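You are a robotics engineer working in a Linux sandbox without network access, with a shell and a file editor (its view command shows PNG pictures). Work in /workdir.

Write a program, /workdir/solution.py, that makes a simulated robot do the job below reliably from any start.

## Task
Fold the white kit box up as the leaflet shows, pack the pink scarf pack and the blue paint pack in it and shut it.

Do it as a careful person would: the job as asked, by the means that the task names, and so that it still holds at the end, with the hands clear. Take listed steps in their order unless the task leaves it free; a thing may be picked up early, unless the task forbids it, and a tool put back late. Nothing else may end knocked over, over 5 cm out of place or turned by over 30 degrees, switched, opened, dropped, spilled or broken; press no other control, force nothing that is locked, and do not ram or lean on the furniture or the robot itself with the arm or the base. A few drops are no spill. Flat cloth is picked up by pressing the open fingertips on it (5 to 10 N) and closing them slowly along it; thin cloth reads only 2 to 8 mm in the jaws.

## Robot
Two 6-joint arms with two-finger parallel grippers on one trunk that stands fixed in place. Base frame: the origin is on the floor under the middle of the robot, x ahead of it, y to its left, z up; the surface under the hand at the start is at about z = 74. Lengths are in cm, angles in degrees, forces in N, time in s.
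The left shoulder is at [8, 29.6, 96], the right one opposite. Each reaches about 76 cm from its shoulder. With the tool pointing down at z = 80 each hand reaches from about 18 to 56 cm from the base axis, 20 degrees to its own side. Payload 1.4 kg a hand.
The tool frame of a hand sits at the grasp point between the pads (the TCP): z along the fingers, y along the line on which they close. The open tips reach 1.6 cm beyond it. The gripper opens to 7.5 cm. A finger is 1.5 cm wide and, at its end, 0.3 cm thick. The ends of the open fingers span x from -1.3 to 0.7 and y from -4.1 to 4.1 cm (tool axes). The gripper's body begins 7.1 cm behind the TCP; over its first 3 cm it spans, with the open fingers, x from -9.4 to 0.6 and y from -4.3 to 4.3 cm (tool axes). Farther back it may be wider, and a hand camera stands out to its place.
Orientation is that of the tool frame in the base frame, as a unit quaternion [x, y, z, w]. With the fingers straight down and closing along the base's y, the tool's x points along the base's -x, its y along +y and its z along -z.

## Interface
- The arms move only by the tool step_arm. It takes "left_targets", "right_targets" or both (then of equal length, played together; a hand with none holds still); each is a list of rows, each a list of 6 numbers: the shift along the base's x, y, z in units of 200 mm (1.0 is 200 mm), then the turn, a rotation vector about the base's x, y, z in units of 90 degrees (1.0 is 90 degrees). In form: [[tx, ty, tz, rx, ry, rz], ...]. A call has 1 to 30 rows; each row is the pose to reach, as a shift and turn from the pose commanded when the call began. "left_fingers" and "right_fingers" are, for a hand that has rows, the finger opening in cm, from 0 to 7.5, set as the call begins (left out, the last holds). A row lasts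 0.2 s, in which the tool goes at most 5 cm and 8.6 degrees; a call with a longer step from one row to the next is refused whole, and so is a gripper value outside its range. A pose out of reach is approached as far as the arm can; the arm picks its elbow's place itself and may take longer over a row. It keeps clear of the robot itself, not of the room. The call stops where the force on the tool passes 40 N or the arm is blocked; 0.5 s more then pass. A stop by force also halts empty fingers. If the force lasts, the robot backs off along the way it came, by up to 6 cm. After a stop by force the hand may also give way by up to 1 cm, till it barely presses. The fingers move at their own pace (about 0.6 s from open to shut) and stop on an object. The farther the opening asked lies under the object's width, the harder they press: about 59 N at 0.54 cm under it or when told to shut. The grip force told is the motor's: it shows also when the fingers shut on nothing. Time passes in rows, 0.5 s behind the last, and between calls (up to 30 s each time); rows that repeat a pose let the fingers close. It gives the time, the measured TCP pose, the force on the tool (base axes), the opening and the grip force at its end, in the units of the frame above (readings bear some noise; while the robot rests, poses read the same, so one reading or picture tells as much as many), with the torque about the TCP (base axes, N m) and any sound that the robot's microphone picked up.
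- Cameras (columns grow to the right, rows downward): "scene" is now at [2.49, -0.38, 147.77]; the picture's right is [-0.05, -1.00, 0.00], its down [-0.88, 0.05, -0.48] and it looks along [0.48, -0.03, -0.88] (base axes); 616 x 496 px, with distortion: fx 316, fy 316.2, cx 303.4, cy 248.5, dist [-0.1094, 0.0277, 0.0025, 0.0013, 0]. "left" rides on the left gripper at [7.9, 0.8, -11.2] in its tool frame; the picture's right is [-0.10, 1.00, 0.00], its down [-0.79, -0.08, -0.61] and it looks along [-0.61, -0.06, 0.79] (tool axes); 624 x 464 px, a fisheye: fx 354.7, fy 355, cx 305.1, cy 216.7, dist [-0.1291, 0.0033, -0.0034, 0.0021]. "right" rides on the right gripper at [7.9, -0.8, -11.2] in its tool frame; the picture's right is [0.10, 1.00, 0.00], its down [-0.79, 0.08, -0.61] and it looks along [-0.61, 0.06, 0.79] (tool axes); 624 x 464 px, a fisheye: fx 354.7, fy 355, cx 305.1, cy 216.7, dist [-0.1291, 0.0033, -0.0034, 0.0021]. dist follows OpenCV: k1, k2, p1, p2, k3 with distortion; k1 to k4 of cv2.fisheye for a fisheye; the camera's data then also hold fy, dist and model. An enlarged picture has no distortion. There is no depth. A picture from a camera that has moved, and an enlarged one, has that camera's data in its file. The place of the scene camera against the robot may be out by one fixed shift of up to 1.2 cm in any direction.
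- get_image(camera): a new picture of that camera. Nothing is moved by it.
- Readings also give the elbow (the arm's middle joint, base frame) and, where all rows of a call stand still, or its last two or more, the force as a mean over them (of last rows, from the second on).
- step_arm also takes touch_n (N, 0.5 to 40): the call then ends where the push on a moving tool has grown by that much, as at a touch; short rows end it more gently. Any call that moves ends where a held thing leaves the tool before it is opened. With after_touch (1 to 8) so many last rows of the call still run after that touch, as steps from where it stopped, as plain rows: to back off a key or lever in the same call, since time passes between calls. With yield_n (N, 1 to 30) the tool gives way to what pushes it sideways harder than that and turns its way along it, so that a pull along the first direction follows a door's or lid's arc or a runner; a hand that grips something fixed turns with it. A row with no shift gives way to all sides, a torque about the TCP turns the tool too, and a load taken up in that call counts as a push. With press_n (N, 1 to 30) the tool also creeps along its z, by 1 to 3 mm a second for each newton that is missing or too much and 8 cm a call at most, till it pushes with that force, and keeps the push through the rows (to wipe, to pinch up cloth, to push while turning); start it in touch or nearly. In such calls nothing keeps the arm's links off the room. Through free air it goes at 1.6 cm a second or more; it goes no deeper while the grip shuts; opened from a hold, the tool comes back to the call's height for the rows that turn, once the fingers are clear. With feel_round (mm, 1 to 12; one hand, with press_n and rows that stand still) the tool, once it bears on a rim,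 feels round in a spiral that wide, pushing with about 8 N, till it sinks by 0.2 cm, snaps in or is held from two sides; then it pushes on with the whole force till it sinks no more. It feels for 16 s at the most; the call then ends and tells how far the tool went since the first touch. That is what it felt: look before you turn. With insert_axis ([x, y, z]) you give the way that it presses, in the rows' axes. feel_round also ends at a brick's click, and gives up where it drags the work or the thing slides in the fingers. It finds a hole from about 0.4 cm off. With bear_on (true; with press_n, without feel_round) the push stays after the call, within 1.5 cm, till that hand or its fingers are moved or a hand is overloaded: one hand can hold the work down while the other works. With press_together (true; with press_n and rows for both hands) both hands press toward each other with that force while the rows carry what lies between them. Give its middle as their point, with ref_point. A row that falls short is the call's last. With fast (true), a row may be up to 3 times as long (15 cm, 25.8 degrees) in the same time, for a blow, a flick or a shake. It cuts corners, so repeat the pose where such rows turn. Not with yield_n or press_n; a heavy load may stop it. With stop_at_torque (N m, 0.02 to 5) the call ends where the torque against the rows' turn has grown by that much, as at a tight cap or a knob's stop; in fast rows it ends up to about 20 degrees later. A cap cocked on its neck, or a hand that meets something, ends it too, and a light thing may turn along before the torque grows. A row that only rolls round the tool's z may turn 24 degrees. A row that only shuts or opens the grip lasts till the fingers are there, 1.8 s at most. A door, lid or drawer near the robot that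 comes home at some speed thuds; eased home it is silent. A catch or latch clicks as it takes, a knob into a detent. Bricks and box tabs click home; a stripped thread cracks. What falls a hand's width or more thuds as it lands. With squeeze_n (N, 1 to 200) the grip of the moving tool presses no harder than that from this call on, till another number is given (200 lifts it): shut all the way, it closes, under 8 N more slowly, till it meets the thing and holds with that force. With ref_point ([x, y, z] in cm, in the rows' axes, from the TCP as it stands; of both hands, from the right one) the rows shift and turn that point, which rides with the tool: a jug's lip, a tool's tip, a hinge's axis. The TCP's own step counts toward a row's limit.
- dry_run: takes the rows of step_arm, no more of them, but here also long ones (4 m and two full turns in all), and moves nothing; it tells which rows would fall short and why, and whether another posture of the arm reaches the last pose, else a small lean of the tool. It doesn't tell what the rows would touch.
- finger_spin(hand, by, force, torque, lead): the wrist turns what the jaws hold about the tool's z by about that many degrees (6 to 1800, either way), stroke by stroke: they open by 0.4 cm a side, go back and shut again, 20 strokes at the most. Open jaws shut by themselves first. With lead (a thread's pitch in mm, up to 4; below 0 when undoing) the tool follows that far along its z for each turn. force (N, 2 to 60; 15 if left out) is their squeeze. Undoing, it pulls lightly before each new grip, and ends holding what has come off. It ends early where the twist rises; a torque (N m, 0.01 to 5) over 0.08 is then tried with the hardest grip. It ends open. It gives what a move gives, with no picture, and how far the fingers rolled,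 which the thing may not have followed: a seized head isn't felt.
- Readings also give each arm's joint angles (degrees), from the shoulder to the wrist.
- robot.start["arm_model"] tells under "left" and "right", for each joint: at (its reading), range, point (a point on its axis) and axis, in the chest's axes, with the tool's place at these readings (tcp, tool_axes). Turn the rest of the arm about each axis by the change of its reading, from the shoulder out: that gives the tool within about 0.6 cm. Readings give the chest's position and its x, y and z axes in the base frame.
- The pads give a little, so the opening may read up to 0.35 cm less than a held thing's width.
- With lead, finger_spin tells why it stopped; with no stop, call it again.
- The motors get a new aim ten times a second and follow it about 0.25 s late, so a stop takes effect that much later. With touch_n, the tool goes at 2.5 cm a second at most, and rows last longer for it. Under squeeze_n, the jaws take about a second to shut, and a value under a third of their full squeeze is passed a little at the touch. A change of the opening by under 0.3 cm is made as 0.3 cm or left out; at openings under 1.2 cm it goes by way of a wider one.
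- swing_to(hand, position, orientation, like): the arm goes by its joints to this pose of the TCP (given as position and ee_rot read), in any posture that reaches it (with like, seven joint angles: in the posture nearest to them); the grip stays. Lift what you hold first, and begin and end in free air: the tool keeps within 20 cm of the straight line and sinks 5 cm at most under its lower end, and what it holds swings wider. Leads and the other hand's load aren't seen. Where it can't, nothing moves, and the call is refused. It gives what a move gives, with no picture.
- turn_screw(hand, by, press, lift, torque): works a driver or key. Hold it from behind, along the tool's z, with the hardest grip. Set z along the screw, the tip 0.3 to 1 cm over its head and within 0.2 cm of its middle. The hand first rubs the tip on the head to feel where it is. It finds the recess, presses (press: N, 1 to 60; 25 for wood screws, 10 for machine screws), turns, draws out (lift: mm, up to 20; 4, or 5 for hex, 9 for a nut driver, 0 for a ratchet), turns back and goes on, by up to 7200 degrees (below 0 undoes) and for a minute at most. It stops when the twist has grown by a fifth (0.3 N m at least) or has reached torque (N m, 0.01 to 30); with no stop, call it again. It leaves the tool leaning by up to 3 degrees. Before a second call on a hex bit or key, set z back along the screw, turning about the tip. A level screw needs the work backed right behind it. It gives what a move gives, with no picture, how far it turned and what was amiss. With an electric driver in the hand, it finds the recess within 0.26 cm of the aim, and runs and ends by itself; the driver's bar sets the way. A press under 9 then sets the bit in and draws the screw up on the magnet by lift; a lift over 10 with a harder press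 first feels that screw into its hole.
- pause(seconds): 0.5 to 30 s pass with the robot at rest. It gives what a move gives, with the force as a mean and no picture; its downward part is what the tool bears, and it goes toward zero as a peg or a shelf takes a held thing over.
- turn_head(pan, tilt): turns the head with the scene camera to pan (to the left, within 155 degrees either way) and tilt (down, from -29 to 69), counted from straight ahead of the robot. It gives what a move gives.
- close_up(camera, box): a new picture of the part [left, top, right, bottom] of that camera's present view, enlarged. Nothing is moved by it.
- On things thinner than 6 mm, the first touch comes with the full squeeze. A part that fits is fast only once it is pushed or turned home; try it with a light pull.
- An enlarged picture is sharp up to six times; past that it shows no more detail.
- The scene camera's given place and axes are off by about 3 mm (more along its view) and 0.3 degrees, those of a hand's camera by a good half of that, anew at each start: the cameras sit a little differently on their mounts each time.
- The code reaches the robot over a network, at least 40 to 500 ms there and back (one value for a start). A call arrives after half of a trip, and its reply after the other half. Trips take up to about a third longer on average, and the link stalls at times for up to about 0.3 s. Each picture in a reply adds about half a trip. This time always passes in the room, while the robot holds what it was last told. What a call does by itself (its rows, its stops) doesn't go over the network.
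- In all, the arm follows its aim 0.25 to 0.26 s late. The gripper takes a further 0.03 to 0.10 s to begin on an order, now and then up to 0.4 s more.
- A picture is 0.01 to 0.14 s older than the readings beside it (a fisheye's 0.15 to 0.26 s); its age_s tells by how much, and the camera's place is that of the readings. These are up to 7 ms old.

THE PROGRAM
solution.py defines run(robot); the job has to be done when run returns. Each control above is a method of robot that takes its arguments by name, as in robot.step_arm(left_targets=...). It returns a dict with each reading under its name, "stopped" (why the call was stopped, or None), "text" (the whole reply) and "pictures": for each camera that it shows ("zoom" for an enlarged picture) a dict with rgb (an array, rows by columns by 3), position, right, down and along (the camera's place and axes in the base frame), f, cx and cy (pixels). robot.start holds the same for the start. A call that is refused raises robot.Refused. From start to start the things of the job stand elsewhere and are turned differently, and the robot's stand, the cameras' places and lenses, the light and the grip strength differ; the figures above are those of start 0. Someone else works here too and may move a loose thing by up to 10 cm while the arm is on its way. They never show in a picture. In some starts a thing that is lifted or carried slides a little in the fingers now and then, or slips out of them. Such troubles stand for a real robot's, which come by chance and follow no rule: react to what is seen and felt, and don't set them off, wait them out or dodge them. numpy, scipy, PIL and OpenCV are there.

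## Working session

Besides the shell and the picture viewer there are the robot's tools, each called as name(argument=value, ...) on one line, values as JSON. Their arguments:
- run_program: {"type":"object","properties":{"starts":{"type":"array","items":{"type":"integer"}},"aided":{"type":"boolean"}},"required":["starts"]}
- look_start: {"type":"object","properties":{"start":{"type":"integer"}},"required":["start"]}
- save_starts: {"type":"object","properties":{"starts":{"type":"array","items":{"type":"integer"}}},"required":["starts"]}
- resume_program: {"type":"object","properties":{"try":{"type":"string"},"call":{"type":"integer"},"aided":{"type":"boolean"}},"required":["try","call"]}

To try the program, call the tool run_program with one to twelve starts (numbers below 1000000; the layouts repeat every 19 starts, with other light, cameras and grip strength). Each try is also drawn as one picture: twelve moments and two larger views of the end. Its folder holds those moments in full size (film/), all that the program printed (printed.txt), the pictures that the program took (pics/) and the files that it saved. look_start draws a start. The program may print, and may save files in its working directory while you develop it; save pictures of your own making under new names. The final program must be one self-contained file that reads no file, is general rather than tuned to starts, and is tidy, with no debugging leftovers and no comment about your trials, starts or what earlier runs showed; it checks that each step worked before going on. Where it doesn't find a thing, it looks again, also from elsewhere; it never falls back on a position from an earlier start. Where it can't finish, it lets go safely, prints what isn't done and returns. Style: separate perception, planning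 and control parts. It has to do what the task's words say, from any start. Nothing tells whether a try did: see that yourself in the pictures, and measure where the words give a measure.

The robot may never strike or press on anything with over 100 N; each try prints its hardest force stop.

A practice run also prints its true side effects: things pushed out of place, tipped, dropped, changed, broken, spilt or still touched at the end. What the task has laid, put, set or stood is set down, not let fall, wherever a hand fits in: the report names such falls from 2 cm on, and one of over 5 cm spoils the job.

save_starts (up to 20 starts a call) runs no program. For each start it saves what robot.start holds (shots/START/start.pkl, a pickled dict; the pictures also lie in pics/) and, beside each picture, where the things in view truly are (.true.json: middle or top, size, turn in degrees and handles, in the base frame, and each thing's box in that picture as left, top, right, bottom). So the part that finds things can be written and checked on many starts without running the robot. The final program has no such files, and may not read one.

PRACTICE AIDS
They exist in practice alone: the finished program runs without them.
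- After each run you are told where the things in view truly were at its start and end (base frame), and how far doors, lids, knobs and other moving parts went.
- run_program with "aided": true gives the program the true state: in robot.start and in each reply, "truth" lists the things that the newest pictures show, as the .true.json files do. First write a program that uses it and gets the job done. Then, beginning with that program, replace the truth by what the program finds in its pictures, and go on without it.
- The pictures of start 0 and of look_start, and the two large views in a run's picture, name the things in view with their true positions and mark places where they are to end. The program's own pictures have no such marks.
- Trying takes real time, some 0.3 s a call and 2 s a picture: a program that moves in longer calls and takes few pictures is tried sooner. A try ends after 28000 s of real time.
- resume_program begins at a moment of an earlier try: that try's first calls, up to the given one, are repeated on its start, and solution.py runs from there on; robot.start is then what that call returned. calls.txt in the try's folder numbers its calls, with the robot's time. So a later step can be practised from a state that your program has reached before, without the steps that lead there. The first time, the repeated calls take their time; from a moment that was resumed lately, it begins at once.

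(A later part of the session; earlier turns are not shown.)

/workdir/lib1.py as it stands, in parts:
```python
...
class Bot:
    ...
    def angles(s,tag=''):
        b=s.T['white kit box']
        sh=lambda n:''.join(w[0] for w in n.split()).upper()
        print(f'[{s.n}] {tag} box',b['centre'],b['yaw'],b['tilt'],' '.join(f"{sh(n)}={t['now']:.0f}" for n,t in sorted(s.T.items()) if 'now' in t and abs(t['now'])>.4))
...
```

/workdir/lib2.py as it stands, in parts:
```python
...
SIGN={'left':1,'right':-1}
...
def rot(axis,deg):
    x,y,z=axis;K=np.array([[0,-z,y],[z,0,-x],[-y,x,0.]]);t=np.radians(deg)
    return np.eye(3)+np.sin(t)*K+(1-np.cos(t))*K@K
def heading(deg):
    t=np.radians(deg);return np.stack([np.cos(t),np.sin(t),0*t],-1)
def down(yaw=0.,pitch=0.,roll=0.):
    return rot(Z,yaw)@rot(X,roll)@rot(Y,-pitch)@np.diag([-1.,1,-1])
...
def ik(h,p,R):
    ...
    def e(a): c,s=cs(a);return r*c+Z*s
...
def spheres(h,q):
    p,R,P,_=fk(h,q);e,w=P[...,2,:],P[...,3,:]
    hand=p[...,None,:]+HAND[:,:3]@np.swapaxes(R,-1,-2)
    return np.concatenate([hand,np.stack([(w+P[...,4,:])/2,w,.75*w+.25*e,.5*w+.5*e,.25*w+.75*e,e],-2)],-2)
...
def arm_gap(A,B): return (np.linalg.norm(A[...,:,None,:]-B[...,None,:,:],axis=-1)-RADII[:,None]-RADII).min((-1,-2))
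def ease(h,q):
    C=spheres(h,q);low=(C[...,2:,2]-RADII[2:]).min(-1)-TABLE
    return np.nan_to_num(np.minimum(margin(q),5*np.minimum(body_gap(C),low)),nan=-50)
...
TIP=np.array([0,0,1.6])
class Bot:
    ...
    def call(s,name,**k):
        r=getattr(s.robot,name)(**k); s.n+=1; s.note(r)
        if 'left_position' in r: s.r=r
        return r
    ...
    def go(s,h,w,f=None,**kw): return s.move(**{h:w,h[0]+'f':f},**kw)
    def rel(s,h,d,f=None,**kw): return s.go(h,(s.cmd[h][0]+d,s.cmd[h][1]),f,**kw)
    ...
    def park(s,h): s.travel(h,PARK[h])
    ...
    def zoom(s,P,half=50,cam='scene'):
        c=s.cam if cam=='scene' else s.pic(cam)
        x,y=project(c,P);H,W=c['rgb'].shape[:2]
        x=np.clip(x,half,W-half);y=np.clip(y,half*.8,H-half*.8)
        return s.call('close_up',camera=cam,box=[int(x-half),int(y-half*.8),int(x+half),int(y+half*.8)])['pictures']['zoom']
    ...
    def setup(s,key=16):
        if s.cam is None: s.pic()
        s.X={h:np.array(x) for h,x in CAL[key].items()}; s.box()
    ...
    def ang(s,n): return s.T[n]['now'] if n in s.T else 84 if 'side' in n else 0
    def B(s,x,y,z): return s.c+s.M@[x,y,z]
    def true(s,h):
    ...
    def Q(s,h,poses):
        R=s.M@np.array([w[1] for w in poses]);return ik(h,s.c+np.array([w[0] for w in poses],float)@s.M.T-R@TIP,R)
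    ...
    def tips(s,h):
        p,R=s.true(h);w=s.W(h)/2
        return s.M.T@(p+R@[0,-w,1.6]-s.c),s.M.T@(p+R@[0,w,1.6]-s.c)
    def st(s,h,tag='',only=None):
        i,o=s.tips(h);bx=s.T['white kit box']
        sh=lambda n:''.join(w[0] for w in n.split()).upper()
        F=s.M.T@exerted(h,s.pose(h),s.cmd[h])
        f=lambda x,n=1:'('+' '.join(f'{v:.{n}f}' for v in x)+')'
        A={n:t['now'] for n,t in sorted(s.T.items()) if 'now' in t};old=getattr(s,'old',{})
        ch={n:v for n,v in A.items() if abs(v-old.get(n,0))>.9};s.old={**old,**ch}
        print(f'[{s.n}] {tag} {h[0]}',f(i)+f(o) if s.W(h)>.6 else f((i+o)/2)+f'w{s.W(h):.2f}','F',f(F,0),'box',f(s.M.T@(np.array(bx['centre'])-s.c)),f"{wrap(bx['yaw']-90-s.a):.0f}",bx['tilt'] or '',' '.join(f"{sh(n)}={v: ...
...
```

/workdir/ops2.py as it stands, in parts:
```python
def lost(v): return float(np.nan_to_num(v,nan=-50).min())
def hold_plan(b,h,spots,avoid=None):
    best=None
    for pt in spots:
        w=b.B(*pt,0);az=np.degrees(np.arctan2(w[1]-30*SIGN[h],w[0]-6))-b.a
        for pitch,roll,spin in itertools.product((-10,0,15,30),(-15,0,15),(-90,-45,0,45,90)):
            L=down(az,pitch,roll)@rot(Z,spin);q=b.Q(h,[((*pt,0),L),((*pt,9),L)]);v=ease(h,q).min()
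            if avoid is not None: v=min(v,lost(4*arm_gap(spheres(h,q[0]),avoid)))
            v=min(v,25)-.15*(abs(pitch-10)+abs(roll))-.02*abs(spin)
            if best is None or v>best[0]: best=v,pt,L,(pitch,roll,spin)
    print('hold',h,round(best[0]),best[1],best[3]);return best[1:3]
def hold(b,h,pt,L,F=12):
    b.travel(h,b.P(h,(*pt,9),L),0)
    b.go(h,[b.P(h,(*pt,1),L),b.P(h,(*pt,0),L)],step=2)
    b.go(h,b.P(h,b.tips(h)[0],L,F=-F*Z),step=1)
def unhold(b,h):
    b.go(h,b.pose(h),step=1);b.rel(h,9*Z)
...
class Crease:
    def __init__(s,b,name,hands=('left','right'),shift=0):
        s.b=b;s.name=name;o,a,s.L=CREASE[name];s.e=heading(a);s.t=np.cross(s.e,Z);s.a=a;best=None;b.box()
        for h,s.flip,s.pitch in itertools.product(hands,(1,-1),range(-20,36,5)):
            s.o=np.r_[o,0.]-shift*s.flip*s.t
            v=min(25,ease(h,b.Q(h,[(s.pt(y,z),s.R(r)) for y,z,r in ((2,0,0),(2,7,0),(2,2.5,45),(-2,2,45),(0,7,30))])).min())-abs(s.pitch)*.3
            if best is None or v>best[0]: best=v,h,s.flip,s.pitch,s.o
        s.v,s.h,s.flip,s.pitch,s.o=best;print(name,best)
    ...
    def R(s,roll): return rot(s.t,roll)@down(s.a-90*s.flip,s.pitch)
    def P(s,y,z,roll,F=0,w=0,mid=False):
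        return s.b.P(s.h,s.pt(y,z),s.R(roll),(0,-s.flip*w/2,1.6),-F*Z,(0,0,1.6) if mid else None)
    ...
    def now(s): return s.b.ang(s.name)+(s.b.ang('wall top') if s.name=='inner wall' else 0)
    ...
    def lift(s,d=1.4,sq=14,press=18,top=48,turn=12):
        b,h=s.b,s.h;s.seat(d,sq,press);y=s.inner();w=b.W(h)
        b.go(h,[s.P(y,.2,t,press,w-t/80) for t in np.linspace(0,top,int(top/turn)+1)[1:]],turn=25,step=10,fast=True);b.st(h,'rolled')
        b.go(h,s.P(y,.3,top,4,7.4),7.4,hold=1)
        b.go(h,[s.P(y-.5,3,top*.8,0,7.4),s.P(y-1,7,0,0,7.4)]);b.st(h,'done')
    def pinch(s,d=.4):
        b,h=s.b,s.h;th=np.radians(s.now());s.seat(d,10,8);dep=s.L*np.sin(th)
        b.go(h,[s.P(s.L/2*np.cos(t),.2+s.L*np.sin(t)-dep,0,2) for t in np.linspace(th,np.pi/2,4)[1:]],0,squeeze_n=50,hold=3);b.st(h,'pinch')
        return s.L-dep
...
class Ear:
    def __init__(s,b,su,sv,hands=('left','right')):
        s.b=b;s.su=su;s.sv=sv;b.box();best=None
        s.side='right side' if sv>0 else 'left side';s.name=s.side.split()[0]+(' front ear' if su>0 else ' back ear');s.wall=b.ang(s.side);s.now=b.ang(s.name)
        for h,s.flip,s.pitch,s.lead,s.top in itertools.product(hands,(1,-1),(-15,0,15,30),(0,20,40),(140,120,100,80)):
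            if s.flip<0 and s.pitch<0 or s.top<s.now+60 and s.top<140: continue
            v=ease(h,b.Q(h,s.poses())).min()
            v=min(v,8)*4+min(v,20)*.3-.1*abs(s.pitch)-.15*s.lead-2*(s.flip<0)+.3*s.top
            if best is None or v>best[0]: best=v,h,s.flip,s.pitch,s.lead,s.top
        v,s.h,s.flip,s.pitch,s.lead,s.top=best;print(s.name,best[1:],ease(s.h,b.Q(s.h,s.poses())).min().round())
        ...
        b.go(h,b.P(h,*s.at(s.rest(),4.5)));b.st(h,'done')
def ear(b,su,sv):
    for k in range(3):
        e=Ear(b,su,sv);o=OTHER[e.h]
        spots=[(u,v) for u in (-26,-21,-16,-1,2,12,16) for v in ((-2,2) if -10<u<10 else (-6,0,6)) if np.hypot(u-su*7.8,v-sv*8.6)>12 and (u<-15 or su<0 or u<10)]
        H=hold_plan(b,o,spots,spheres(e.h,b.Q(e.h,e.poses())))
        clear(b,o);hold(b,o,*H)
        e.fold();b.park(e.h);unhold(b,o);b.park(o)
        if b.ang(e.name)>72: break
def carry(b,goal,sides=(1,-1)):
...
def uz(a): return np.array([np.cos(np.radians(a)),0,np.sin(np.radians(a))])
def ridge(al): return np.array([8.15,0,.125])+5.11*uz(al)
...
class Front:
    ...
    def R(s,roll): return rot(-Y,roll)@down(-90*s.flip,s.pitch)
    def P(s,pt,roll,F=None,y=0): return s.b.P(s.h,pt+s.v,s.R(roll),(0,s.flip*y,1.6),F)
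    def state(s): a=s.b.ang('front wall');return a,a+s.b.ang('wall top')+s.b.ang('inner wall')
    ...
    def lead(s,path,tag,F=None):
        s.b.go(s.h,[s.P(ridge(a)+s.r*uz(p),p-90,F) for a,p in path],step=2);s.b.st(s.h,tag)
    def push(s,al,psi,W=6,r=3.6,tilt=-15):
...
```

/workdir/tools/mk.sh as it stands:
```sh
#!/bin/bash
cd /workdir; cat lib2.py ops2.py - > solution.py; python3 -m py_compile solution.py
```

resume_program(try="030_start16", call=132, aided=true)

```text
start 16: the program crashed; ended at 378 s after 19 calls; force stops 0; side effects: none; picture: runs/031_start16/film.png
truly, at the start (base frame, cm): white kit box middle [40.0, -0.3, 74.1], turned 141.0 degrees; pink scarf pack middle [65.1, -1.8, 75.0], turned 87.0 degrees; white kit box inside top [39.9, -0.4, 74.3], turned 141.0 degrees; blue paint pack middle [65.9, 16.3, 74.9], turned -165.0 degrees; white kit box back wall middle [33.3, -8.7, 74.1], turned to -0.0 degrees (shut 90.0, open 0.0); white kit box right front ear middle [38.0, 15.1, 74.1], turned to -0.0 degrees (shut 90.0, open 0.0); white kit box lid middle [26.9, -16.6, 74.1], turned to 0.0 degrees (shut 90.0, open 0.0); white kit box right back ear middle [24.6, -1.6, 74.1], turned to 0.0 degrees (shut 90.0, open 0.0); white kit box right side middle [31.2, 6.7, 74.1], turned to 0.0 degrees (shut 90.0, open 0.0); white kit box left back ear middle [42.0, -15.7, 74.1], turned to 0.0 degrees (shut 90.0, open 0.0); white kit box right lid wing middle [18.7, -10.5, 74.1], turned to 0.0 degrees (shut 90.0, open 0.0); white kit box left lid wing middle [34.6, -23.3, 74.1], turned to 0.0 degrees (shut 90.0, open 0.0); white kit box front wall middle [46.7, 8.0, 74.1], turned to -0.0 degrees (shut 90.0, open 0.0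); white kit box wall top middle [48.5, 10.3, 74.1], turned to -0.0 degrees (shut 90.0, open 0.0); white kit box inner wall middle [50.3, 12.5, 74.1], turned to -0.0 degrees (shut 90.0, open 0.0); white kit box lid flap middle [20.8, -24.2, 74.1], turned to 0.0 degrees (shut 90.0, open 0.0)
truly, at the end (base frame, cm): white kit box middle [33.8, -4.0, 74.2], turned 143.0 degrees; pink scarf pack middle [65.1, -1.8, 75.0], turned 87.0 degrees; white kit box inside top [33.7, -4.1, 74.3], turned 143.0 degrees; blue paint pack middle [65.9, 16.3, 74.9], turned -165.0 degrees; white kit box inner wall middle [43.7, 9.2, 74.5], turned to -0.1 degrees (shut 90.0, open 0.0); white kit box wall top middle [42.0, 6.9, 74.2], turned to 6.0 degrees (shut 90.0, open 0.0); white kit box right front ear middle [33.7, 6.4, 77.2], turned to 82.8 degrees (shut 90.0, open 0.0); white kit box front wall middle [40.3, 4.6, 74.2], turned to -0.0 degrees (shut 90.0, open 0.0); white kit box left front ear middle [43.7, -0.9, 77.0], turned to 78.6 degrees (shut 90.0, open 0.0); white kit box right side middle [26.5, 1.5, 76.7], turned to 78.8 degrees (shut 90.0, open 0.0); white kit box left side middle [40.9, -9.3, 76.7], turned to 84.2 degrees (shut 90.0, open 0.0); white kit box right back ear middle [23.8, -6.7, 77.2], turned to 82.1 degrees (shut 90.0, open 0.0); white kit box left back ear middle [33.7, -14.2, 77.0], turned to 82.0 degrees (shut 90.0, open 0.0); white kit box left lid wing middle [29.1, -27.1, 74.2], turned to 0.6 degrees (shut 90.0, open 0.0); white kit box back wall middle [27.4, -12.5, 74.1], turned to 0.0 degrees (shut 90.0, open 0.0); kit box leaflet middle [49.0, -30.0, 87.3], turned -132.0 degrees
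truly, parts that move: white kit box back wall turns from 90 (shut) to 0 (open) degrees: -0 at the start, -0.7 to 0.9 on the way, 0 at the end; white kit box right front ear turns from 90 (shut) to 0 (open) degrees: -0 at the start, -0.8 to 139.3 on the way, 82.8 at the end; white kit box lid turns from 90 (shut) to 0 (open) degrees: 0 at the start, -0.1 to 0.6 on the way, 0 at the end; white kit box right back ear turns from 90 (shut) to 0 (open) degrees: 0 at the start, -0.7 to 139.3 on the way, 82.1 at the end; white kit box right side turns from 90 (shut) to 0 (open) degrees: 0 at the start, 0 to 89.7 on the way, 78.8 at the end; white kit box left back ear turns from 90 (shut) to 0 (open) degrees: 0 at the start, -0.8 to 138.7 on the way, 82 at the end; white kit box right lid wing turns from 90 (shut) to 0 (open) degrees: 0 at the start, 0 to 0.4 on the way, 0.3 at the end; white kit box left lid wing turns from 90 (shut) to 0 (open) degrees: 0 at the start, 0 to 0.7 on the way, 0.6 at the end
[1]  l (28.2 28.6 22.2)(30.4 30.6 22.1) F (0 0 0) box (0.0 0.0 0.2) 0  LBE=82 LS=80 RBE=82 RFE=83
inner wall (np.float64(17.031222920257036), 'left', 1, 0, array([13.93,  2.3 ,  0.  ]))
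[4] seat l (12.0 2.6 -0.1)(18.9 2.6 -0.4) F (1 -0 -16) box (0.1 -0.0 0.2) 0  LFE=82 RS=82
[5] rolled l (11.5 2.5 0.1)(13.4 2.5 1.2) F (5 -1 -14) box (0.5 -0.3 0.2) -1  LS=84 RFE=102 RS=76 WT=2
[7] done l (10.9 2.4 7.0)(18.3 2.4 7.0) F (0 -0 0) box (0.6 -0.3 0.2) -1  RFE=83
[10] seat l (12.1 2.6 -0.1)(18.9 2.6 -0.4) F (1 0 -16) box (0.1 0.1 0.2) -0  
[11] rolled l (11.5 2.6 0.2)(16.3 2.7 3.2) F (4 -2 -14) box (-0.2 -0.4 0.2) 1  LFE=89 LS=90 RFE=87 WT=3
[13] done l (10.8 2.4 6.9)(18.3 2.4 6.9) F (0 -0 0) box (-0.2 -0.4 0.1) 1  LFE=82 LS=84 RFE=83
[16] seat l (11.8 2.6 -0.1)(19.0 2.6 -0.4) F (1 0 -16) box (0.1 -0.0 0.2) -1  
[17] rolled l (11.6 2.5 0.0)(15.8 2.5 2.7) F (3 -1 -14) box (-0.1 -0.3 0.2) 1  LFE=79 RS=78 WT=6
[19] done l (10.6 2.3 6.9)(18.0 2.3 6.9) F (0 -0 0) box (-0.2 -0.3 0.2) 1  
Traceback (most recent call last):
  File "solution.py", line 201, in run
    try: exp(b)
         ~~~^^^
  File "solution.py", line 356, in exp
    f=Front(b,c.flip,c.pitch);f.grab()
                              ~~~~~~^^
  File "solution.py", line 329, in grab
    b.travel(h,s.P(t+7*d+.4*X,-tilt,y=W/2),W,floor=5)
               ~~~^^^^^^^^^^^^^^^^^^^^^^^^
  File "solution.py", line 324, in P
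    def P(s,pt,roll,F=None,y=0): return s.b.P(s.h,pt+s.v,s.R(roll),(0,s.flip*y,1.6),F)
                                        ~~~~~^^^^^^^^^^^^^^^^^^^^^^^^^^^^^^^^^^^^^^^^^
  File "solution.py", line 184, in P
    return s.aim(h,s.B(*pt)-R@at,R,None if F is None else s.M@F,at if fat is None else np.array(fat,float))
           ~~~~~^^^^^^^^^^^^^^^^^^^^^^^^^^^^^^^^^^^^^^^^^^^^^^^^^^^^^^^^^^^^^^^^^^^^^^^^^^^^^^^^^^^^^^^^^^^
  File "solution.py", line 178, in aim
    if margin(q)<-2: raise RuntimeError(f'LIMIT {h} {q}')
                     ^^^^^^^^^^^^^^^^^^^^^^^^^^^^^^^^^^^^
RuntimeError: LIMIT left [ 11.05  71.77  34.84  90.35  58.92 -30.57]
```

```bash
cd /workdir; cat > tools/parked.py <<'E'
import sys,pickle,numpy as np
L=pickle.load(open(f'/workdir/runs/{sys.argv[1]}/log.pkl','rb'));n=len(open(f'/workdir/runs/{sys.argv[1]}/calls.txt').read().strip().split('\n'))
off=n-(len(L)-1)
print('calls',n,'offset',off,[i+off for i,r in enumerate(L) if 'left_position' in r and min(r['left_position'][2],r['right_position'][2])>96 and abs(r['left_position'][1]-38)<1 and abs(r['right_position'][1]+38)<1])
E
python3 tools/parked.py 030_start16; head -3 runs/030_start16/calls.txt
```

```text
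calls 132 offset 47 [47, 62, 77, 94, 109, 131]
1 2.0 s step_arm
2 3.1 s turn_head
3 3.2 s get_image
```

```bash
cd /workdir; python3 - <<'E'
s=open('ops2.py').read()
s=s.replace("(0,20,40),(140,120,100,80)):\n            if s.flip<0 and s.pitch<0 or s.top<s.now+60 and s.top<140: continue","(0,20,40),(114,80) if su>0 else (140,120,100,80)):\n            if s.flip<0 and s.pitch<0 or s.top<s.now+60 and s.top<114: continue")
s=s.replace("if b.ang(e.name)>72: break","if b.ang(e.name)>(60 if su>0 else 68): break")
open('ops2.py','w').write(s)
E
tools/mk.sh <<'E'
def exp(b):
    b.setup(16);b.st('left')
    ear(b,1,1)
    carry(b,(33,-4,51))
    ear(b,1,-1)
    c=Crease(b,'inner wall',('left',),shift=1.8)
    for k in range(4):
        if c.now()<23: c.lift(d=1.6)
    f=Front(b,c.flip,c.pitch);f.v=c.o[1]*Y
    c.o[0]=13.26;c.L=5.5;f.r=c.pinch(.6)
    f.lead([(0,a) for a in np.linspace(90,142,6)],'rolled');b.call('pause',seconds=10)
    f.lead([(0,125)],'back')
    H=hold_plan(b,'right',[(-3,-3),(-3,2),(-16,-6),(-21,-6),(-16,0),(-21,-10),(-26,-6)],spheres('left',b.Q('left',[(ridge(a)+f.r*uz(p)+f.v,f.R(p-90)) for a,p in ((0,125),(90,125))])))
    hold(b,'right',*H)
    for a in (20,40,60,80,92): f.lead([(a,125)],'up',-X*(a>50))
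    b.call('pause',seconds=10)
    f.lead([(a,135) for a in np.linspace(92,55,4)],'relax')
    b.go('left',b.cmd['left'],3,hold=2);b.rel('left',5*b.M@uz(135));b.rel('left',3*Z);b.st('left','released')
    f.push(*f.state())
    b.park('left');unhold(b,'right');b.park('right');b.st('left')
    b.zoom(b.B(5,0,2),60)
E
```

```text
(no output)
```

resume_program(try="030_start16", call=94, aided=true)

```text
start 16: the program ran to its end; ended at 439 s after 84 calls; force stops 0; side effects: none; picture: runs/032_start16/film.png
truly, at the start (base frame, cm): white kit box middle [40.0, -0.3, 74.1], turned 141.0 degrees; pink scarf pack middle [65.1, -1.8, 75.0], turned 87.0 degrees; white kit box inside top [39.9, -0.4, 74.3], turned 141.0 degrees; blue paint pack middle [65.9, 16.3, 74.9], turned -165.0 degrees; white kit box back wall middle [33.3, -8.7, 74.1], turned to -0.0 degrees (shut 90.0, open 0.0); white kit box right front ear middle [38.0, 15.1, 74.1], turned to -0.0 degrees (shut 90.0, open 0.0); white kit box lid middle [26.9, -16.6, 74.1], turned to 0.0 degrees (shut 90.0, open 0.0); white kit box right back ear middle [24.6, -1.6, 74.1], turned to 0.0 degrees (shut 90.0, open 0.0); white kit box right side middle [31.2, 6.7, 74.1], turned to 0.0 degrees (shut 90.0, open 0.0); white kit box left back ear middle [42.0, -15.7, 74.1], turned to 0.0 degrees (shut 90.0, open 0.0); white kit box right lid wing middle [18.7, -10.5, 74.1], turned to 0.0 degrees (shut 90.0, open 0.0); white kit box left lid wing middle [34.6, -23.3, 74.1], turned to 0.0 degrees (shut 90.0, open 0.0); white kit box front wall middle [46.7, 8.0, 74.1], turned to -0.0 degrees (shut 90.0, open 0.0); white kit box wall top middle [48.5, 10.3, 74.1], turned to -0.0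 degrees (shut 90.0, open 0.0); white kit box inner wall middle [50.3, 12.5, 74.1], turned to -0.0 degrees (shut 90.0, open 0.0); white kit box lid flap middle [20.8, -24.2, 74.1], turned to 0.0 degrees (shut 90.0, open 0.0)
truly, at the end (base frame, cm): white kit box middle [31.3, -5.0, 74.2], turned 143.0 degrees; pink scarf pack middle [65.1, -1.8, 75.0], turned 87.0 degrees; white kit box inside top [31.2, -5.1, 74.3], turned 143.0 degrees; blue paint pack middle [65.9, 16.3, 74.9], turned -165.0 degrees; white kit box left lid wing middle [26.8, -28.1, 74.1], turned to -0.0 degrees (shut 90.0, open 0.0); kit box leaflet middle [49.0, -30.0, 87.3], turned -132.0 degrees; white kit box lid flap middle [13.0, -29.6, 74.2], turned to 0.1 degrees (shut 90.0, open 0.0); white kit box lid middle [18.9, -21.8, 74.2], turned to 0.1 degrees (shut 90.0, open 0.0); white kit box left back ear middle [31.4, -15.3, 77.1], turned to 81.2 degrees (shut 90.0, open 0.0); white kit box back wall middle [24.9, -13.6, 74.2], turned to -0.2 degrees (shut 90.0, open 0.0); white kit box left side middle [38.6, -10.4, 76.7], turned to 82.1 degrees (shut 90.0, open 0.0); white kit box right lid wing middle [10.5, -16.0, 74.2], turned to 0.3 degrees (shut 90.0, open 0.0); white kit box right back ear middle [21.4, -7.9, 77.1], turned to 81.3 degrees (shut 90.0, open 0.0); white kit box right front ear middle [31.6, 6.0, 77.0], turned to 66.4 degrees (shut 90.0, open 0.0); white kit box inner wall middle [39.7, 6.3, 77.2], turned to 10.7 degrees (shut 90.0, open 0.0); white kit box wall top middle [39.3, 5.8, 74.5], turned to 67.3 degrees (shut 90.0, open 0.0)
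truly, parts that move: white kit box back wall turns from 90 (shut) to 0 (open) degrees: -0 at the start, -0.7 to 9.7 on the way, -0.2 at the end; white kit box right front ear turns from 90 (shut) to 0 (open) degrees: -0 at the start, -1 to 113 on the way, 66.4 at the end; white kit box lid turns from 90 (shut) to 0 (open) degrees: 0 at the start, -0.1 to 5.3 on the way, 0.1 at the end; white kit box right back ear turns from 90 (shut) to 0 (open) degrees: 0 at the start, -0.7 to 139.3 on the way, 81.3 at the end; white kit box right side turns from 90 (shut) to 0 (open) degrees: 0 at the start, 0 to 89.7 on the way, 82.4 at the end; white kit box left back ear turns from 90 (shut) to 0 (open) degrees: 0 at the start, -0.8 to 138.7 on the way, 81.2 at the end; white kit box right lid wing turns from 90 (shut) to 0 (open) degrees: 0 at the start, 0 to 0.4 on the way, 0.3 at the end; white kit box left lid wing turns from 90 (shut) to 0 (open) degrees: 0 at the start, -0.1 to 1.6 on the way, -0 at the end
 2.2) F (2 -0 -14) box (-0.7 -0.1 0.2) 0  IW=6 WT=15
[43] done l (11.0 2.0 6.9)(18.4 2.0 6.9) F (-0 0 -0) box (-0.9 0.0 0.2) 0  
[46] seat l (12.0 2.2 -0.1)(18.4 2.2 -0.4) F (1 0 -16) box (0.1 -0.0 0.2) -0  
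[47] rolled l (12.1 2.2 0.1)(15.6 2.2 3.8) F (1 -0 -15) box (0.2 0.0 0.2) -0  IW=22 WT=58
[49] done l (10.8 2.1 6.7)(18.2 2.1 6.7) F (-0 0 1) box (-0.1 0.0 0.2) -0  IW=6 WT=25
[52] seat l (13.1 2.0 0.2)(17.4 2.0 0.1) F (0 0 -8) box (-0.2 -0.0 0.2) -0  IW=10
[53] pinch l (13.3 1.8 2.3)w0.21 F (0 0 1) box (-0.0 -0.4 0.1) -0  FW=4 IW=26 LBE=81 LFE=66 RBE=81 RFE=66 WT=59
[54] rolled l (11.1 1.9 2.1)w0.21 F (1 -0 -0) box (-0.5 -0.2 0.1) 1  FW=7 LFE=83 RFE=83 WT=110
[56] back l (11.6 2.0 2.1)w0.21 F (0 0 -0) box (-0.7 -0.1 0.2) -0  FW=3 IW=19 LFE=67 RFE=67 WT=103
hold right 21 (-21, -10) (-10, 0, 45)
[60] up l (11.4 2.0 3.7)w0.21 F (-0 0 1) box (-0.7 -0.2 0.8) -0 4 BW=2 LFE=66 L=1 WT=99
[61] up l (11.0 2.0 5.4)w0.21 F (-1 0 1) box (-0.8 -0.1 1.6) 1 7 BW=4 FW=5 IW=16 L=3 WT=98
[62] up l (10.3 2.3 7.1)w0.21 F (-4 -1 1) box (-1.1 0.0 2.4) 1 12 BW=7 FW=6 IW=14 LLW=1 L=5 WT=96
[63] up l (9.6 2.5 8.4)w0.21 F (-5 -1 0) box (-1.3 0.2 2.9) 2 15 BW=9 FW=8 IW=12 WT=95
[64] up l (9.2 2.7 8.7)w0.21 F (-7 -1 0) box (-1.5 0.4 3.0) 2 15 FW=10 IW=11
[66] relax l (9.9 2.5 6.5)w0.21 F (-2 -1 -0) box (-1.3 0.3 1.9) 2 10 BW=6 IW=16 L=3 WT=102
[69] STOP left p [34.09  0.46 85.82] p-cmd [-0.01  0.21 -2.89] left hand out of reach, approached as far as the arm can: row 1 (row 1: joint 4 at its end (1 is at the shoulder); short by 3.1 cm and 0.0 d
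[69] released l (4.7 1.9 8.8)(6.9 1.9 10.9) F (0 0 0) box (-1.1 0.3 0.2) 2  BW=-0 FW=-0 IW=11 LLW=-0 L=0 WT=65
[71] at l (14.4 2.0 3.3)(20.2 2.0 1.7) F (-0 0 1) box (0.0 0.0 0.2) -0  IW=12 WT=69
[72] up l (5.0 2.1 5.5)(11.1 2.1 5.5) F (-1 1 -1) box (-0.1 0.1 0.2) -0  FW=4 IW=15 WT=94
[73] 180 l (5.0 2.1 5.0)(11.1 2.1 5.1) F (-1 0 -2) box (-0.1 0.1 0.2) -0  FW=1 IW=16 WT=98
[74] 225 l (6.2 2.0 2.8)(12.2 2.0 3.0) F (-0 0 -3) box (-0.1 0.1 0.2) -0  
[75] 235 l (7.3 2.0 2.7)(11.1 2.0 2.9) F (-2 0 -1) box (-0.1 0.1 0.2) -0  FW=3 IW=18 LFE=72 LS=82 RFE=72 WT=108
[76] 250 l (8.4 2.1 2.4)(10.6 2.1 2.6) F (-3 0 -1) box (-0.1 0.2 0.2) -0  LFE=81 RFE=81 RS=83 WT=118
[77] shut l (9.5 2.1 3.0)(10.6 2.1 3.1) F (-4 0 -5) box (-0.1 0.2 0.2) -0  FW=-0 IW=13 LFE=73 RFE=73 WT=114
[79] done l (7.2 2.1 8.3)(10.1 2.1 8.3) F (-1 0 2) box (-0.2 0.2 0.2) -0  IW=11 LFE=66 RFE=66 WT=77
[83]  l (31.0 27.4 22.0)(33.3 29.3 22.0) F (-0 -0 1) box (-0.2 0.2 0.2) -0  WT=67
```

```bash
cd /workdir; python3 - <<'E'
s=open('ops2.py').read()
s=s.replace("itertools.product((-10,0,15,30),(-15,0,15),(-90,-45,0,45,90))","itertools.product((-10,0,15,30),(-30,-15,0,15,30),(-90,-60,-30,0,30,60,90))")
s=s.replace("    b.go(h,b.P(h,b.tips(h)[0],L,F=-F*Z),step=1)","    b.go(h,b.P(h,b.tips(h)[0],L,F=-F*Z),step=1);b.st(h,'hold')")
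open('ops2.py','w').write(s)
E
tools/mk.sh <<'E'
def exp(b):
    b.setup(16);b.st('left')
    c=Crease(b,'inner wall',('left',),shift=1.8)
    f=Front(b,c.flip,c.pitch);f.v=c.o[1]*Y
    c.o[0]=13.26;c.L=5.5;f.r=c.pinch(.6)
    H=hold_plan(b,'right',[(u,v) for u in (-3,-5) for v in (-4,-1,2)],spheres('left',b.Q('left',[(ridge(a)+f.r*uz(p)+f.v,f.R(p-90)) for a,p in ((0,90),(90,95))]+[(np.array([7.8,1.8,2.4]),f.R(0))])))
    hold(b,'right',*H)
    for a in (20,40,60,80,92): f.lead([(a,95)],'up',-X*(a>50))
    b.call('pause',seconds=10)
    f.lead([(a,95) for a in np.linspace(92,55,4)],'relax')
    b.go('left',b.cmd['left'],4,hold=2);b.rel('left',4*Z);b.st('left','released')
    f.push(*f.state(),tilt=-20)
    b.park('left');unhold(b,'right');b.park('right');b.st('left')
    b.zoom(b.B(5,0,2),60)
E
```

```text
(no output)
```

resume_program(try="032_start16", call=143, aided=true)

```text
start 16: the program ran to its end; ended at 427 s after 32 calls; force stops 0; side effects: none; picture: runs/033_start16/film.png
truly, at the start (base frame, cm): white kit box middle [40.0, -0.3, 74.1], turned 141.0 degrees; pink scarf pack middle [65.1, -1.8, 75.0], turned 87.0 degrees; white kit box inside top [39.9, -0.4, 74.3], turned 141.0 degrees; blue paint pack middle [65.9, 16.3, 74.9], turned -165.0 degrees; white kit box back wall middle [33.3, -8.7, 74.1], turned to -0.0 degrees (shut 90.0, open 0.0); white kit box right front ear middle [38.0, 15.1, 74.1], turned to -0.0 degrees (shut 90.0, open 0.0); white kit box lid middle [26.9, -16.6, 74.1], turned to 0.0 degrees (shut 90.0, open 0.0); white kit box right back ear middle [24.6, -1.6, 74.1], turned to 0.0 degrees (shut 90.0, open 0.0); white kit box right side middle [31.2, 6.7, 74.1], turned to 0.0 degrees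 (shut 90.0, open 0.0); white kit box left back ear middle [42.0, -15.7, 74.1], turned to 0.0 degrees (shut 90.0, open 0.0); white kit box right lid wing middle [18.7, -10.5, 74.1], turned to 0.0 degrees (shut 90.0, open 0.0); white kit box left lid wing middle [34.6, -23.3, 74.1], turned to 0.0 degrees (shut 90.0, open 0.0); white kit box front wall middle [46.7, 8.0, 74.1], turned to -0.0 degrees (shut 90.0, open 0.0); white kit box wall top middle [48.5, 10.3, 74.1], turned to -0.0 degrees (shut 90.0, open 0.0); white kit box inner wall middle [50.3, 12.5, 74.1], turned to -0.0 degrees (shut 90.0, open 0.0); white kit box lid flap middle [20.8, -24.2, 74.1], turned to 0.0 degrees (shut 90.0, open 0.0)
truly, at the end (base frame, cm): white kit box middle [31.8, -4.9, 74.1], turned 144.0 degrees; pink scarf pack middle [65.1, -1.8, 75.0], turned 87.0 degrees; white kit box inside top [31.7, -5.0, 74.3], turned 144.0 degrees; blue paint pack middle [65.9, 16.3, 74.9], turned -165.0 degrees; white kit box left lid wing middle [27.4, -28.0, 74.2], turned to 0.6 degrees (shut 90.0, open 0.0); kit box leaflet middle [49.0, -30.0, 87.3], turned -132.0 degrees; white kit box lid flap middle [13.6, -29.6, 74.2], turned to 0.1 degrees (shut 90.0, open 0.0); white kit box left back ear middle [32.2, -18.2, 76.8], turned to 17.9 degrees (shut 90.0, open 0.0); white kit box lid middle [19.4, -21.7, 74.2], turned to -0.0 degrees (shut 90.0, open 0.0); white kit box back wall middle [25.4, -13.5, 74.2], turned to 0.0 degrees (shut 90.0, open 0.0); white kit box right lid wing middle [11.0, -15.9, 74.2], turned to 0.3 degrees (shut 90.0, open 0.0); white kit box left side middle [39.1, -10.2, 76.7], turned to 79.7 degrees (shut 90.0, open 0.0); white kit box right back ear middle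 [21.9, -7.8, 77.0], turned to 81.5 degrees (shut 90.0, open 0.0); white kit box right front ear middle [31.8, 5.4, 77.0], turned to 81.0 degrees (shut 90.0, open 0.0); white kit box inner wall middle [38.4, 4.1, 81.1], turned to 11.6 degrees (shut 90.0, open 0.0); white kit box wall top middle [38.6, 4.5, 78.3], turned to 40.2 degrees (shut 90.0, open 0.0)
truly, parts that move: white kit box back wall turns from 90 (shut) to 0 (open) degrees: -0 at the start, -0.6 to 11 on the way, 0 at the end; white kit box right front ear turns from 90 (shut) to 0 (open) degrees: -0 at the start, -1 to 118 on the way, 81 at the end; white kit box lid turns from 90 (shut) to 0 (open) degrees: 0 at the start, -0.1 to 0.5 on the way, -0 at the end; white kit box right back ear turns from 90 (shut) to 0 (open) degrees: 0 at the start, 0 to 82.5 on the way, 81.5 at the end; white kit box right side turns from 90 (shut) to 0 (open) degrees: 0 at the start, 0 to 88.8 on the way, 83 at the end; white kit box left back ear turns from 90 (shut) to 0 (open) degrees: 0 at the start, -6.3 to 82.5 on the way, 17.9 at the end; white kit box right lid wing turns from 90 (shut) to 0 (open) degrees: 0 at the start, 0 to 0.3 on the way, 0.3 at the end; white kit box left lid wing turns from 90 (shut) to 0 (open) degrees: 0 at the start, 0 to 0.6 on the way, 0.6 at the end
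[1]  l (10.9 2.1 6.7)(18.4 2.1 6.7) F (0 0 0) box (0.0 0.0 0.2) -0  IW=6 LBE=82 LFE=66 LS=81 RBE=82 RFE=66 RS=81 WT=25
inner wall (np.float64(17.031222920256965), 'left', 1, 0, array([13.93,  1.8 ,  0.  ]))
[4] seat l (13.7 1.7 0.3)(17.4 1.7 0.2) F (0 0 -8) box (-0.2 -0.0 0.2) -0  IW=14
[5] pinch l (13.6 1.7 2.6)w0.21 F (0 -0 -1) box (0.2 -0.1 0.1) -0  FW=4 IW=24 WT=61
hold right 15 (-5, -4) (30, 0, 90)
[8] hold r (-3.6 -4.8 1.3)w0.00 F (-1 1 -7) box (0.2 -0.1 0.1) -0  LBE=66
[9] up l (13.1 1.8 4.5)w0.21 F (-0 -0 0) box (0.1 -0.1 0.7) 1 4 BW=4 FW=8 IW=22
[10] up l (12.7 1.9 6.2)w0.21 F (-1 -0 0) box (0.1 -0.1 1.4) 1 9 BW=9 IW=20 LBE=60 WT=60
[11] up l (12.1 2.1 7.4)w0.21 F (-3 -0 0) box (-0.1 0.0 1.7) 2 11 BW=11 FW=12 IW=17 LBE=56 LS=82 WT=58
[12] up l (11.3 2.2 8.2)w0.21 F (-5 -1 -0) box (-0.3 0.0 1.7) 2 10 FW=23 IW=14 LBE=51 WT=53
[13] up l (10.2 2.2 8.3)w0.21 F (-5 -1 -1) box (-0.6 0.1 1.3) 2 8 BW=8 FW=40 IW=10 LBE=42 LFE=74 LS=79 RFE=70 RS=75 WT=43
[15] relax l (11.3 1.9 7.6)w0.21 F (-1 -0 -2) box (-0.5 -0.0 1.2) 1 7 FW=32 IW=13 LBE=37 LFE=68 RFE=66
[17] released l (9.2 1.8 10.9)(13.2 1.8 11.2) F (-1 0 -0) box (-0.7 0.1 0.3) 2 1 BW=1 FW=20 IW=10 LBE=12 LFE=66 WT=34
[19] at l (15.2 1.7 5.2)(20.8 1.7 3.1) F (-1 -0 -1) box (-0.1 0.1 0.2) -0  LBE=10 WT=36
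[20] up l (5.9 1.8 7.7)(11.8 1.8 6.7) F (-2 -0 -2) box (-0.1 0.2 0.1) 1  BW=0 FW=77 IW=16 LBE=15 LFE=88 LS=73 RFE=90 RS=71 WT=51
[21] 180 l (4.4 1.8 6.7)(10.4 1.8 6.6) F (1 -0 -8) box (-0.2 0.1 0.1) 1  FW=88 IW=21 LBE=11 LFE=106 LS=76 RFE=107 RS=75 WT=52
[22] 225 l (4.0 1.8 5.9)(10.0 1.8 5.5) F (3 -1 -14) box (-0.2 0.1 0.1) 1  FW=94 IW=25 LBE=5 LFE=116 LS=80 RFE=118 RS=80 WT=54
[23] 235 l (4.1 1.7 5.6)(7.9 1.7 5.3) F (3 -1 -11) box (-0.2 0.1 0.1) 1  FW=92 IW=27 LBE=1 LS=83 RFE=114 RS=83 WT=60
[24] 250 l (5.2 1.7 5.4)(7.7 1.7 5.3) F (3 -1 -13) box (-0.2 0.1 0.1) 1  IW=25 LBE=-2 LFE=111 LS=85 RFE=109 RS=85 WT=64
[25] shut l (7.3 1.7 5.3)w0.00 F (1 -1 -14) box (-0.2 0.1 0.1) 1  FW=88 IW=16 LBE=-5 LFE=95 LS=86 RFE=93 RS=87 WT=74
[27] done l (6.8 2.1 8.6)(9.8 2.1 8.6) F (-1 0 1) box (-0.2 0.1 0.1) 1  FW=73 IW=12 LBE=1 LFE=86 LS=83 RFE=87 RS=85 WT=45
[31]  l (30.9 27.4 22.6)(33.3 29.3 22.6) F (0 -0 -2) box (-0.2 0.1 0.1) 1  FW=48 LBE=18 LFE=78 LS=80 RFE=81 RS=83 WT=40
```

```bash
cd /workdir; python3 - <<'E'
s=open('lib2.py').read()
add='''
def mirror(half): return half+[(u,-v) for u,v in half[::-1]]
def flipv(P): return [(u,-v) for u,v in P[::-1]]
# name: parent, a point of the crease, heading in which the panel leaves it, outline on the flat blank
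PANELS={'base':(None,(0,0),0,mirror([(8.15,8.65),(-8.15,8.65)])),
 'front wall':('base',(8.15,0),0,mirror([(13.26,8.73),(8.15,8.73)])),
 'wall top':('front wall',(13.26,0),0,mirror([(13.93,8.28),(13.26,8.32)])),
 'inner wall':('wall top',(13.93,0),0,mirror([(18.76,2.93),(19.06,3.12),(19.06,6.18),(18.76,6.37),(18.76,7.99),(13.93,8.28)])),
 'back wall':('base',(-8.15,0),180,mirror([(-8.15,8.6),(-13.26,8.6)])),
 'lid':('back wall',(-13.26,0),180,mirror([(-13.26,8.2),(-28.56,8.2)])),
 'lid flap':('lid',(-28.56,0),180,mirror([(-28.56,7.62),(-32.73,6.45)]))}
for side,sv,f in (('right',1,list),('left',-1,flipv)):
    PANELS[side+' side']=('base',(0,8.65*sv),90*sv,f([(7.83,8.65),(7.83,13.63),(-7.83,13.63),(-7.83,8.65)]))
    PANELS[side+' front ear']=(side+' side',(7.82,0),0,f([(13.8,8.88),(13.8,12.45),(11.84,13.45),(7.82,13.45),(7.82,8.88)]))
    PANELS[side+' back ear']=(side+' side',(-7.82,0),180,f([(-7.82,8.9),(-7.82,13.45),(-11.6,13.45),(-13.57,12.48),(-13.57,8.9)]))
    PANELS[side+' lid wing']=('lid',(0,8.2*sv),90*sv,f([(-13.82,8.2),(-13.98,8.98),(-14.55,9.83),(-15.46,10.67),(-16.86,11.55),(-18.55,12.37),(-26.17,12.37),(-27.8,8.2)]))
def frames(angles):
    T={}
    for n,(parent,o,a,_) in PANELS.items():
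        R=rot(heading(a-90),angles.get(n,0));o=np.r_[o,.125];R0,t0=T.get(parent,(np.eye(3),np.zeros(3)))
        T[n]=R0@R,R0@(o-R@o)+t0
    return T
def rim(P,step=1.):
    P=np.array(P,float);return np.concatenate([np.linspace(a,b,int(np.linalg.norm(b-a)/step)+1,endpoint=False) for a,b in zip(P,np.roll(P,-1,0))])
RIMS={n:np.c_[rim(p[3]),np.full(len(rim(p[3])),.125)] for n,p in PANELS.items()}
def box_points(angles,skip=()):
    P=np.concatenate([RIMS[n]@R.T+t for n,(R,t) in frames(angles).items() if n not in skip]);return P[P[:,2]>1.2]
def hand_gap(tip,R,width,P):
    """least distance from the hand (tip middle, orientation) to the points P"""
    if not len(P): return np.full(tip.shape[:-1],99.)
    L=(P-tip[...,None,:])@R;x,y,s=L[...,0],abs(L[...,1]),-L[...,2]
    side=np.maximum(width/2-y,y-width/2-.3-.1*s)
    blade=np.maximum(np.maximum(x-.7,.68*(-x-.3-1.05*s)),np.maximum(side,np.maximum(-s,s-8.7)))
    body=np.maximum(np.maximum(abs(x+4.6)-6,y-5),np.maximum(8.7-s,s-22))
    camera=np.linalg.norm(L-[8.3,0,-13.6],axis=-1)-2.6
    return np.minimum(np.minimum(blade,body),camera).min(-1)
PARK='''
s=s.replace("\nPARK=",add,1)
s=s.replace("    def B(s,x,y,z)","    def angles(s): return {n:s.ang(n) for n in PANELS if n!='base'}\n    def B(s,x,y,z)")
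open('lib2.py','w').write(s)
s=open('ops2.py').read()
a=s.index('def hold_plan');e=s.index('def hold(')
s=s[:a]+'''def hold_plan(b,h,spots,avoid=None,P=None):
    best=None;P=box_points(b.angles()) if P is None else P
    opts=list(itertools.product((-20,-10,0,15,30),(-30,-15,0,15,30),range(-105,106,15)))
    cost=np.array([.15*(abs(p-10)+abs(r))+.02*abs(s) for p,r,s in opts])
    for pt in spots:
        w=b.B(*pt,0);az=np.degrees(np.arctan2(w[1]-30*SIGN[h],w[0]-6))-b.a
        L=np.array([down(az,p,r)@rot(Z,s) for p,r,s in opts]);tip=np.r_[pt,.25]+0*L[:,0];R=b.M@L
        q,q9=[ik(h,b.B(*pt,z)-R@TIP,R) for z in (0,8)]
        v=np.minimum(np.minimum(ease(h,q),ease(h,q9)),10*np.minimum(hand_gap(tip,L,0,P),hand_gap(tip+3*Z,L,0,P)))
        ok=v>0
        if avoid is not None: v[ok]=np.minimum(v[ok],np.nan_to_num(4*arm_gap(spheres(h,q[ok])[:,None],avoid).min(-1),nan=-50))
        t=np.minimum(v,12)*2+np.minimum(v,25)*.5-cost;i=t.argmax()
        if best is None or t[i]>best[0]: best=t[i],pt,L[i],opts[i],v[i]
    print('hold',h,round(best[4]),best[1],best[3]);return best[1:3]
'''+s[e:]
s=s.replace("def __init__(s,b,su,sv,hands=('left','right')):","def __init__(s,b,su,sv,goal=150,hands=('left','right')):")
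s=s.replace("(0,20,40),(114,80) if su>0 else (140,120,100,80)):\n            if s.flip<0 and s.pitch<0 or s.top<s.now+60 and s.top<114: continue","(0,20,40),range(goal,70,-20)):\n            if s.flip<0 and s.pitch<0 or s.top<s.now+60 and s.top<goal: continue")
s=s.replace("def ear(b,su,sv):","def ear(b,su,sv,goal=150):").replace("e=Ear(b,su,sv);","e=Ear(b,su,sv,goal);").replace("if b.ang(e.name)>(60 if su>0 else 68): break","if e.top==goal: break")
open('ops2.py','w').write(s)
E
tools/mk.sh <<'E'
def exp(b):
    b.setup(16);b.st('left')
    ear(b,1,1);ear(b,1,-1)
    c=Crease(b,'inner wall',('left',),shift=1.8)
    f=Front(b,c.flip,c.pitch);f.v=c.o[1]*Y
    c.o[0]=13.26;c.L=5.5;f.r=c.pinch(.6)
    H=hold_plan(b,'right',[(u,v) for u in (-1,-3,-5) for v in (-5,-2,1,4)],spheres('left',b.Q('left',[(ridge(a)+f.r*uz(p)+f.v,f.R(p-90)) for a,p in ((0,90),(90,95))]+[(np.array([7.8,1.8,2.4]),f.R(0))])))
    hold(b,'right',*H)
    for a in (20,40,60,80,92): f.lead([(a,95)],'up',-X*(a>50))
    b.call('pause',seconds=10)
    f.lead([(a,95) for a in np.linspace(92,55,4)],'relax')
    b.go('left',b.cmd['left'],4,hold=2);b.rel('left',4*Z);b.st('left','released')
    f.push(*f.state(),tilt=-20)
    b.park('left');unhold(b,'right');b.park('right');b.st('left')
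    b.zoom(b.B(5,0,2),60)
E
```

```text
(no output)
```

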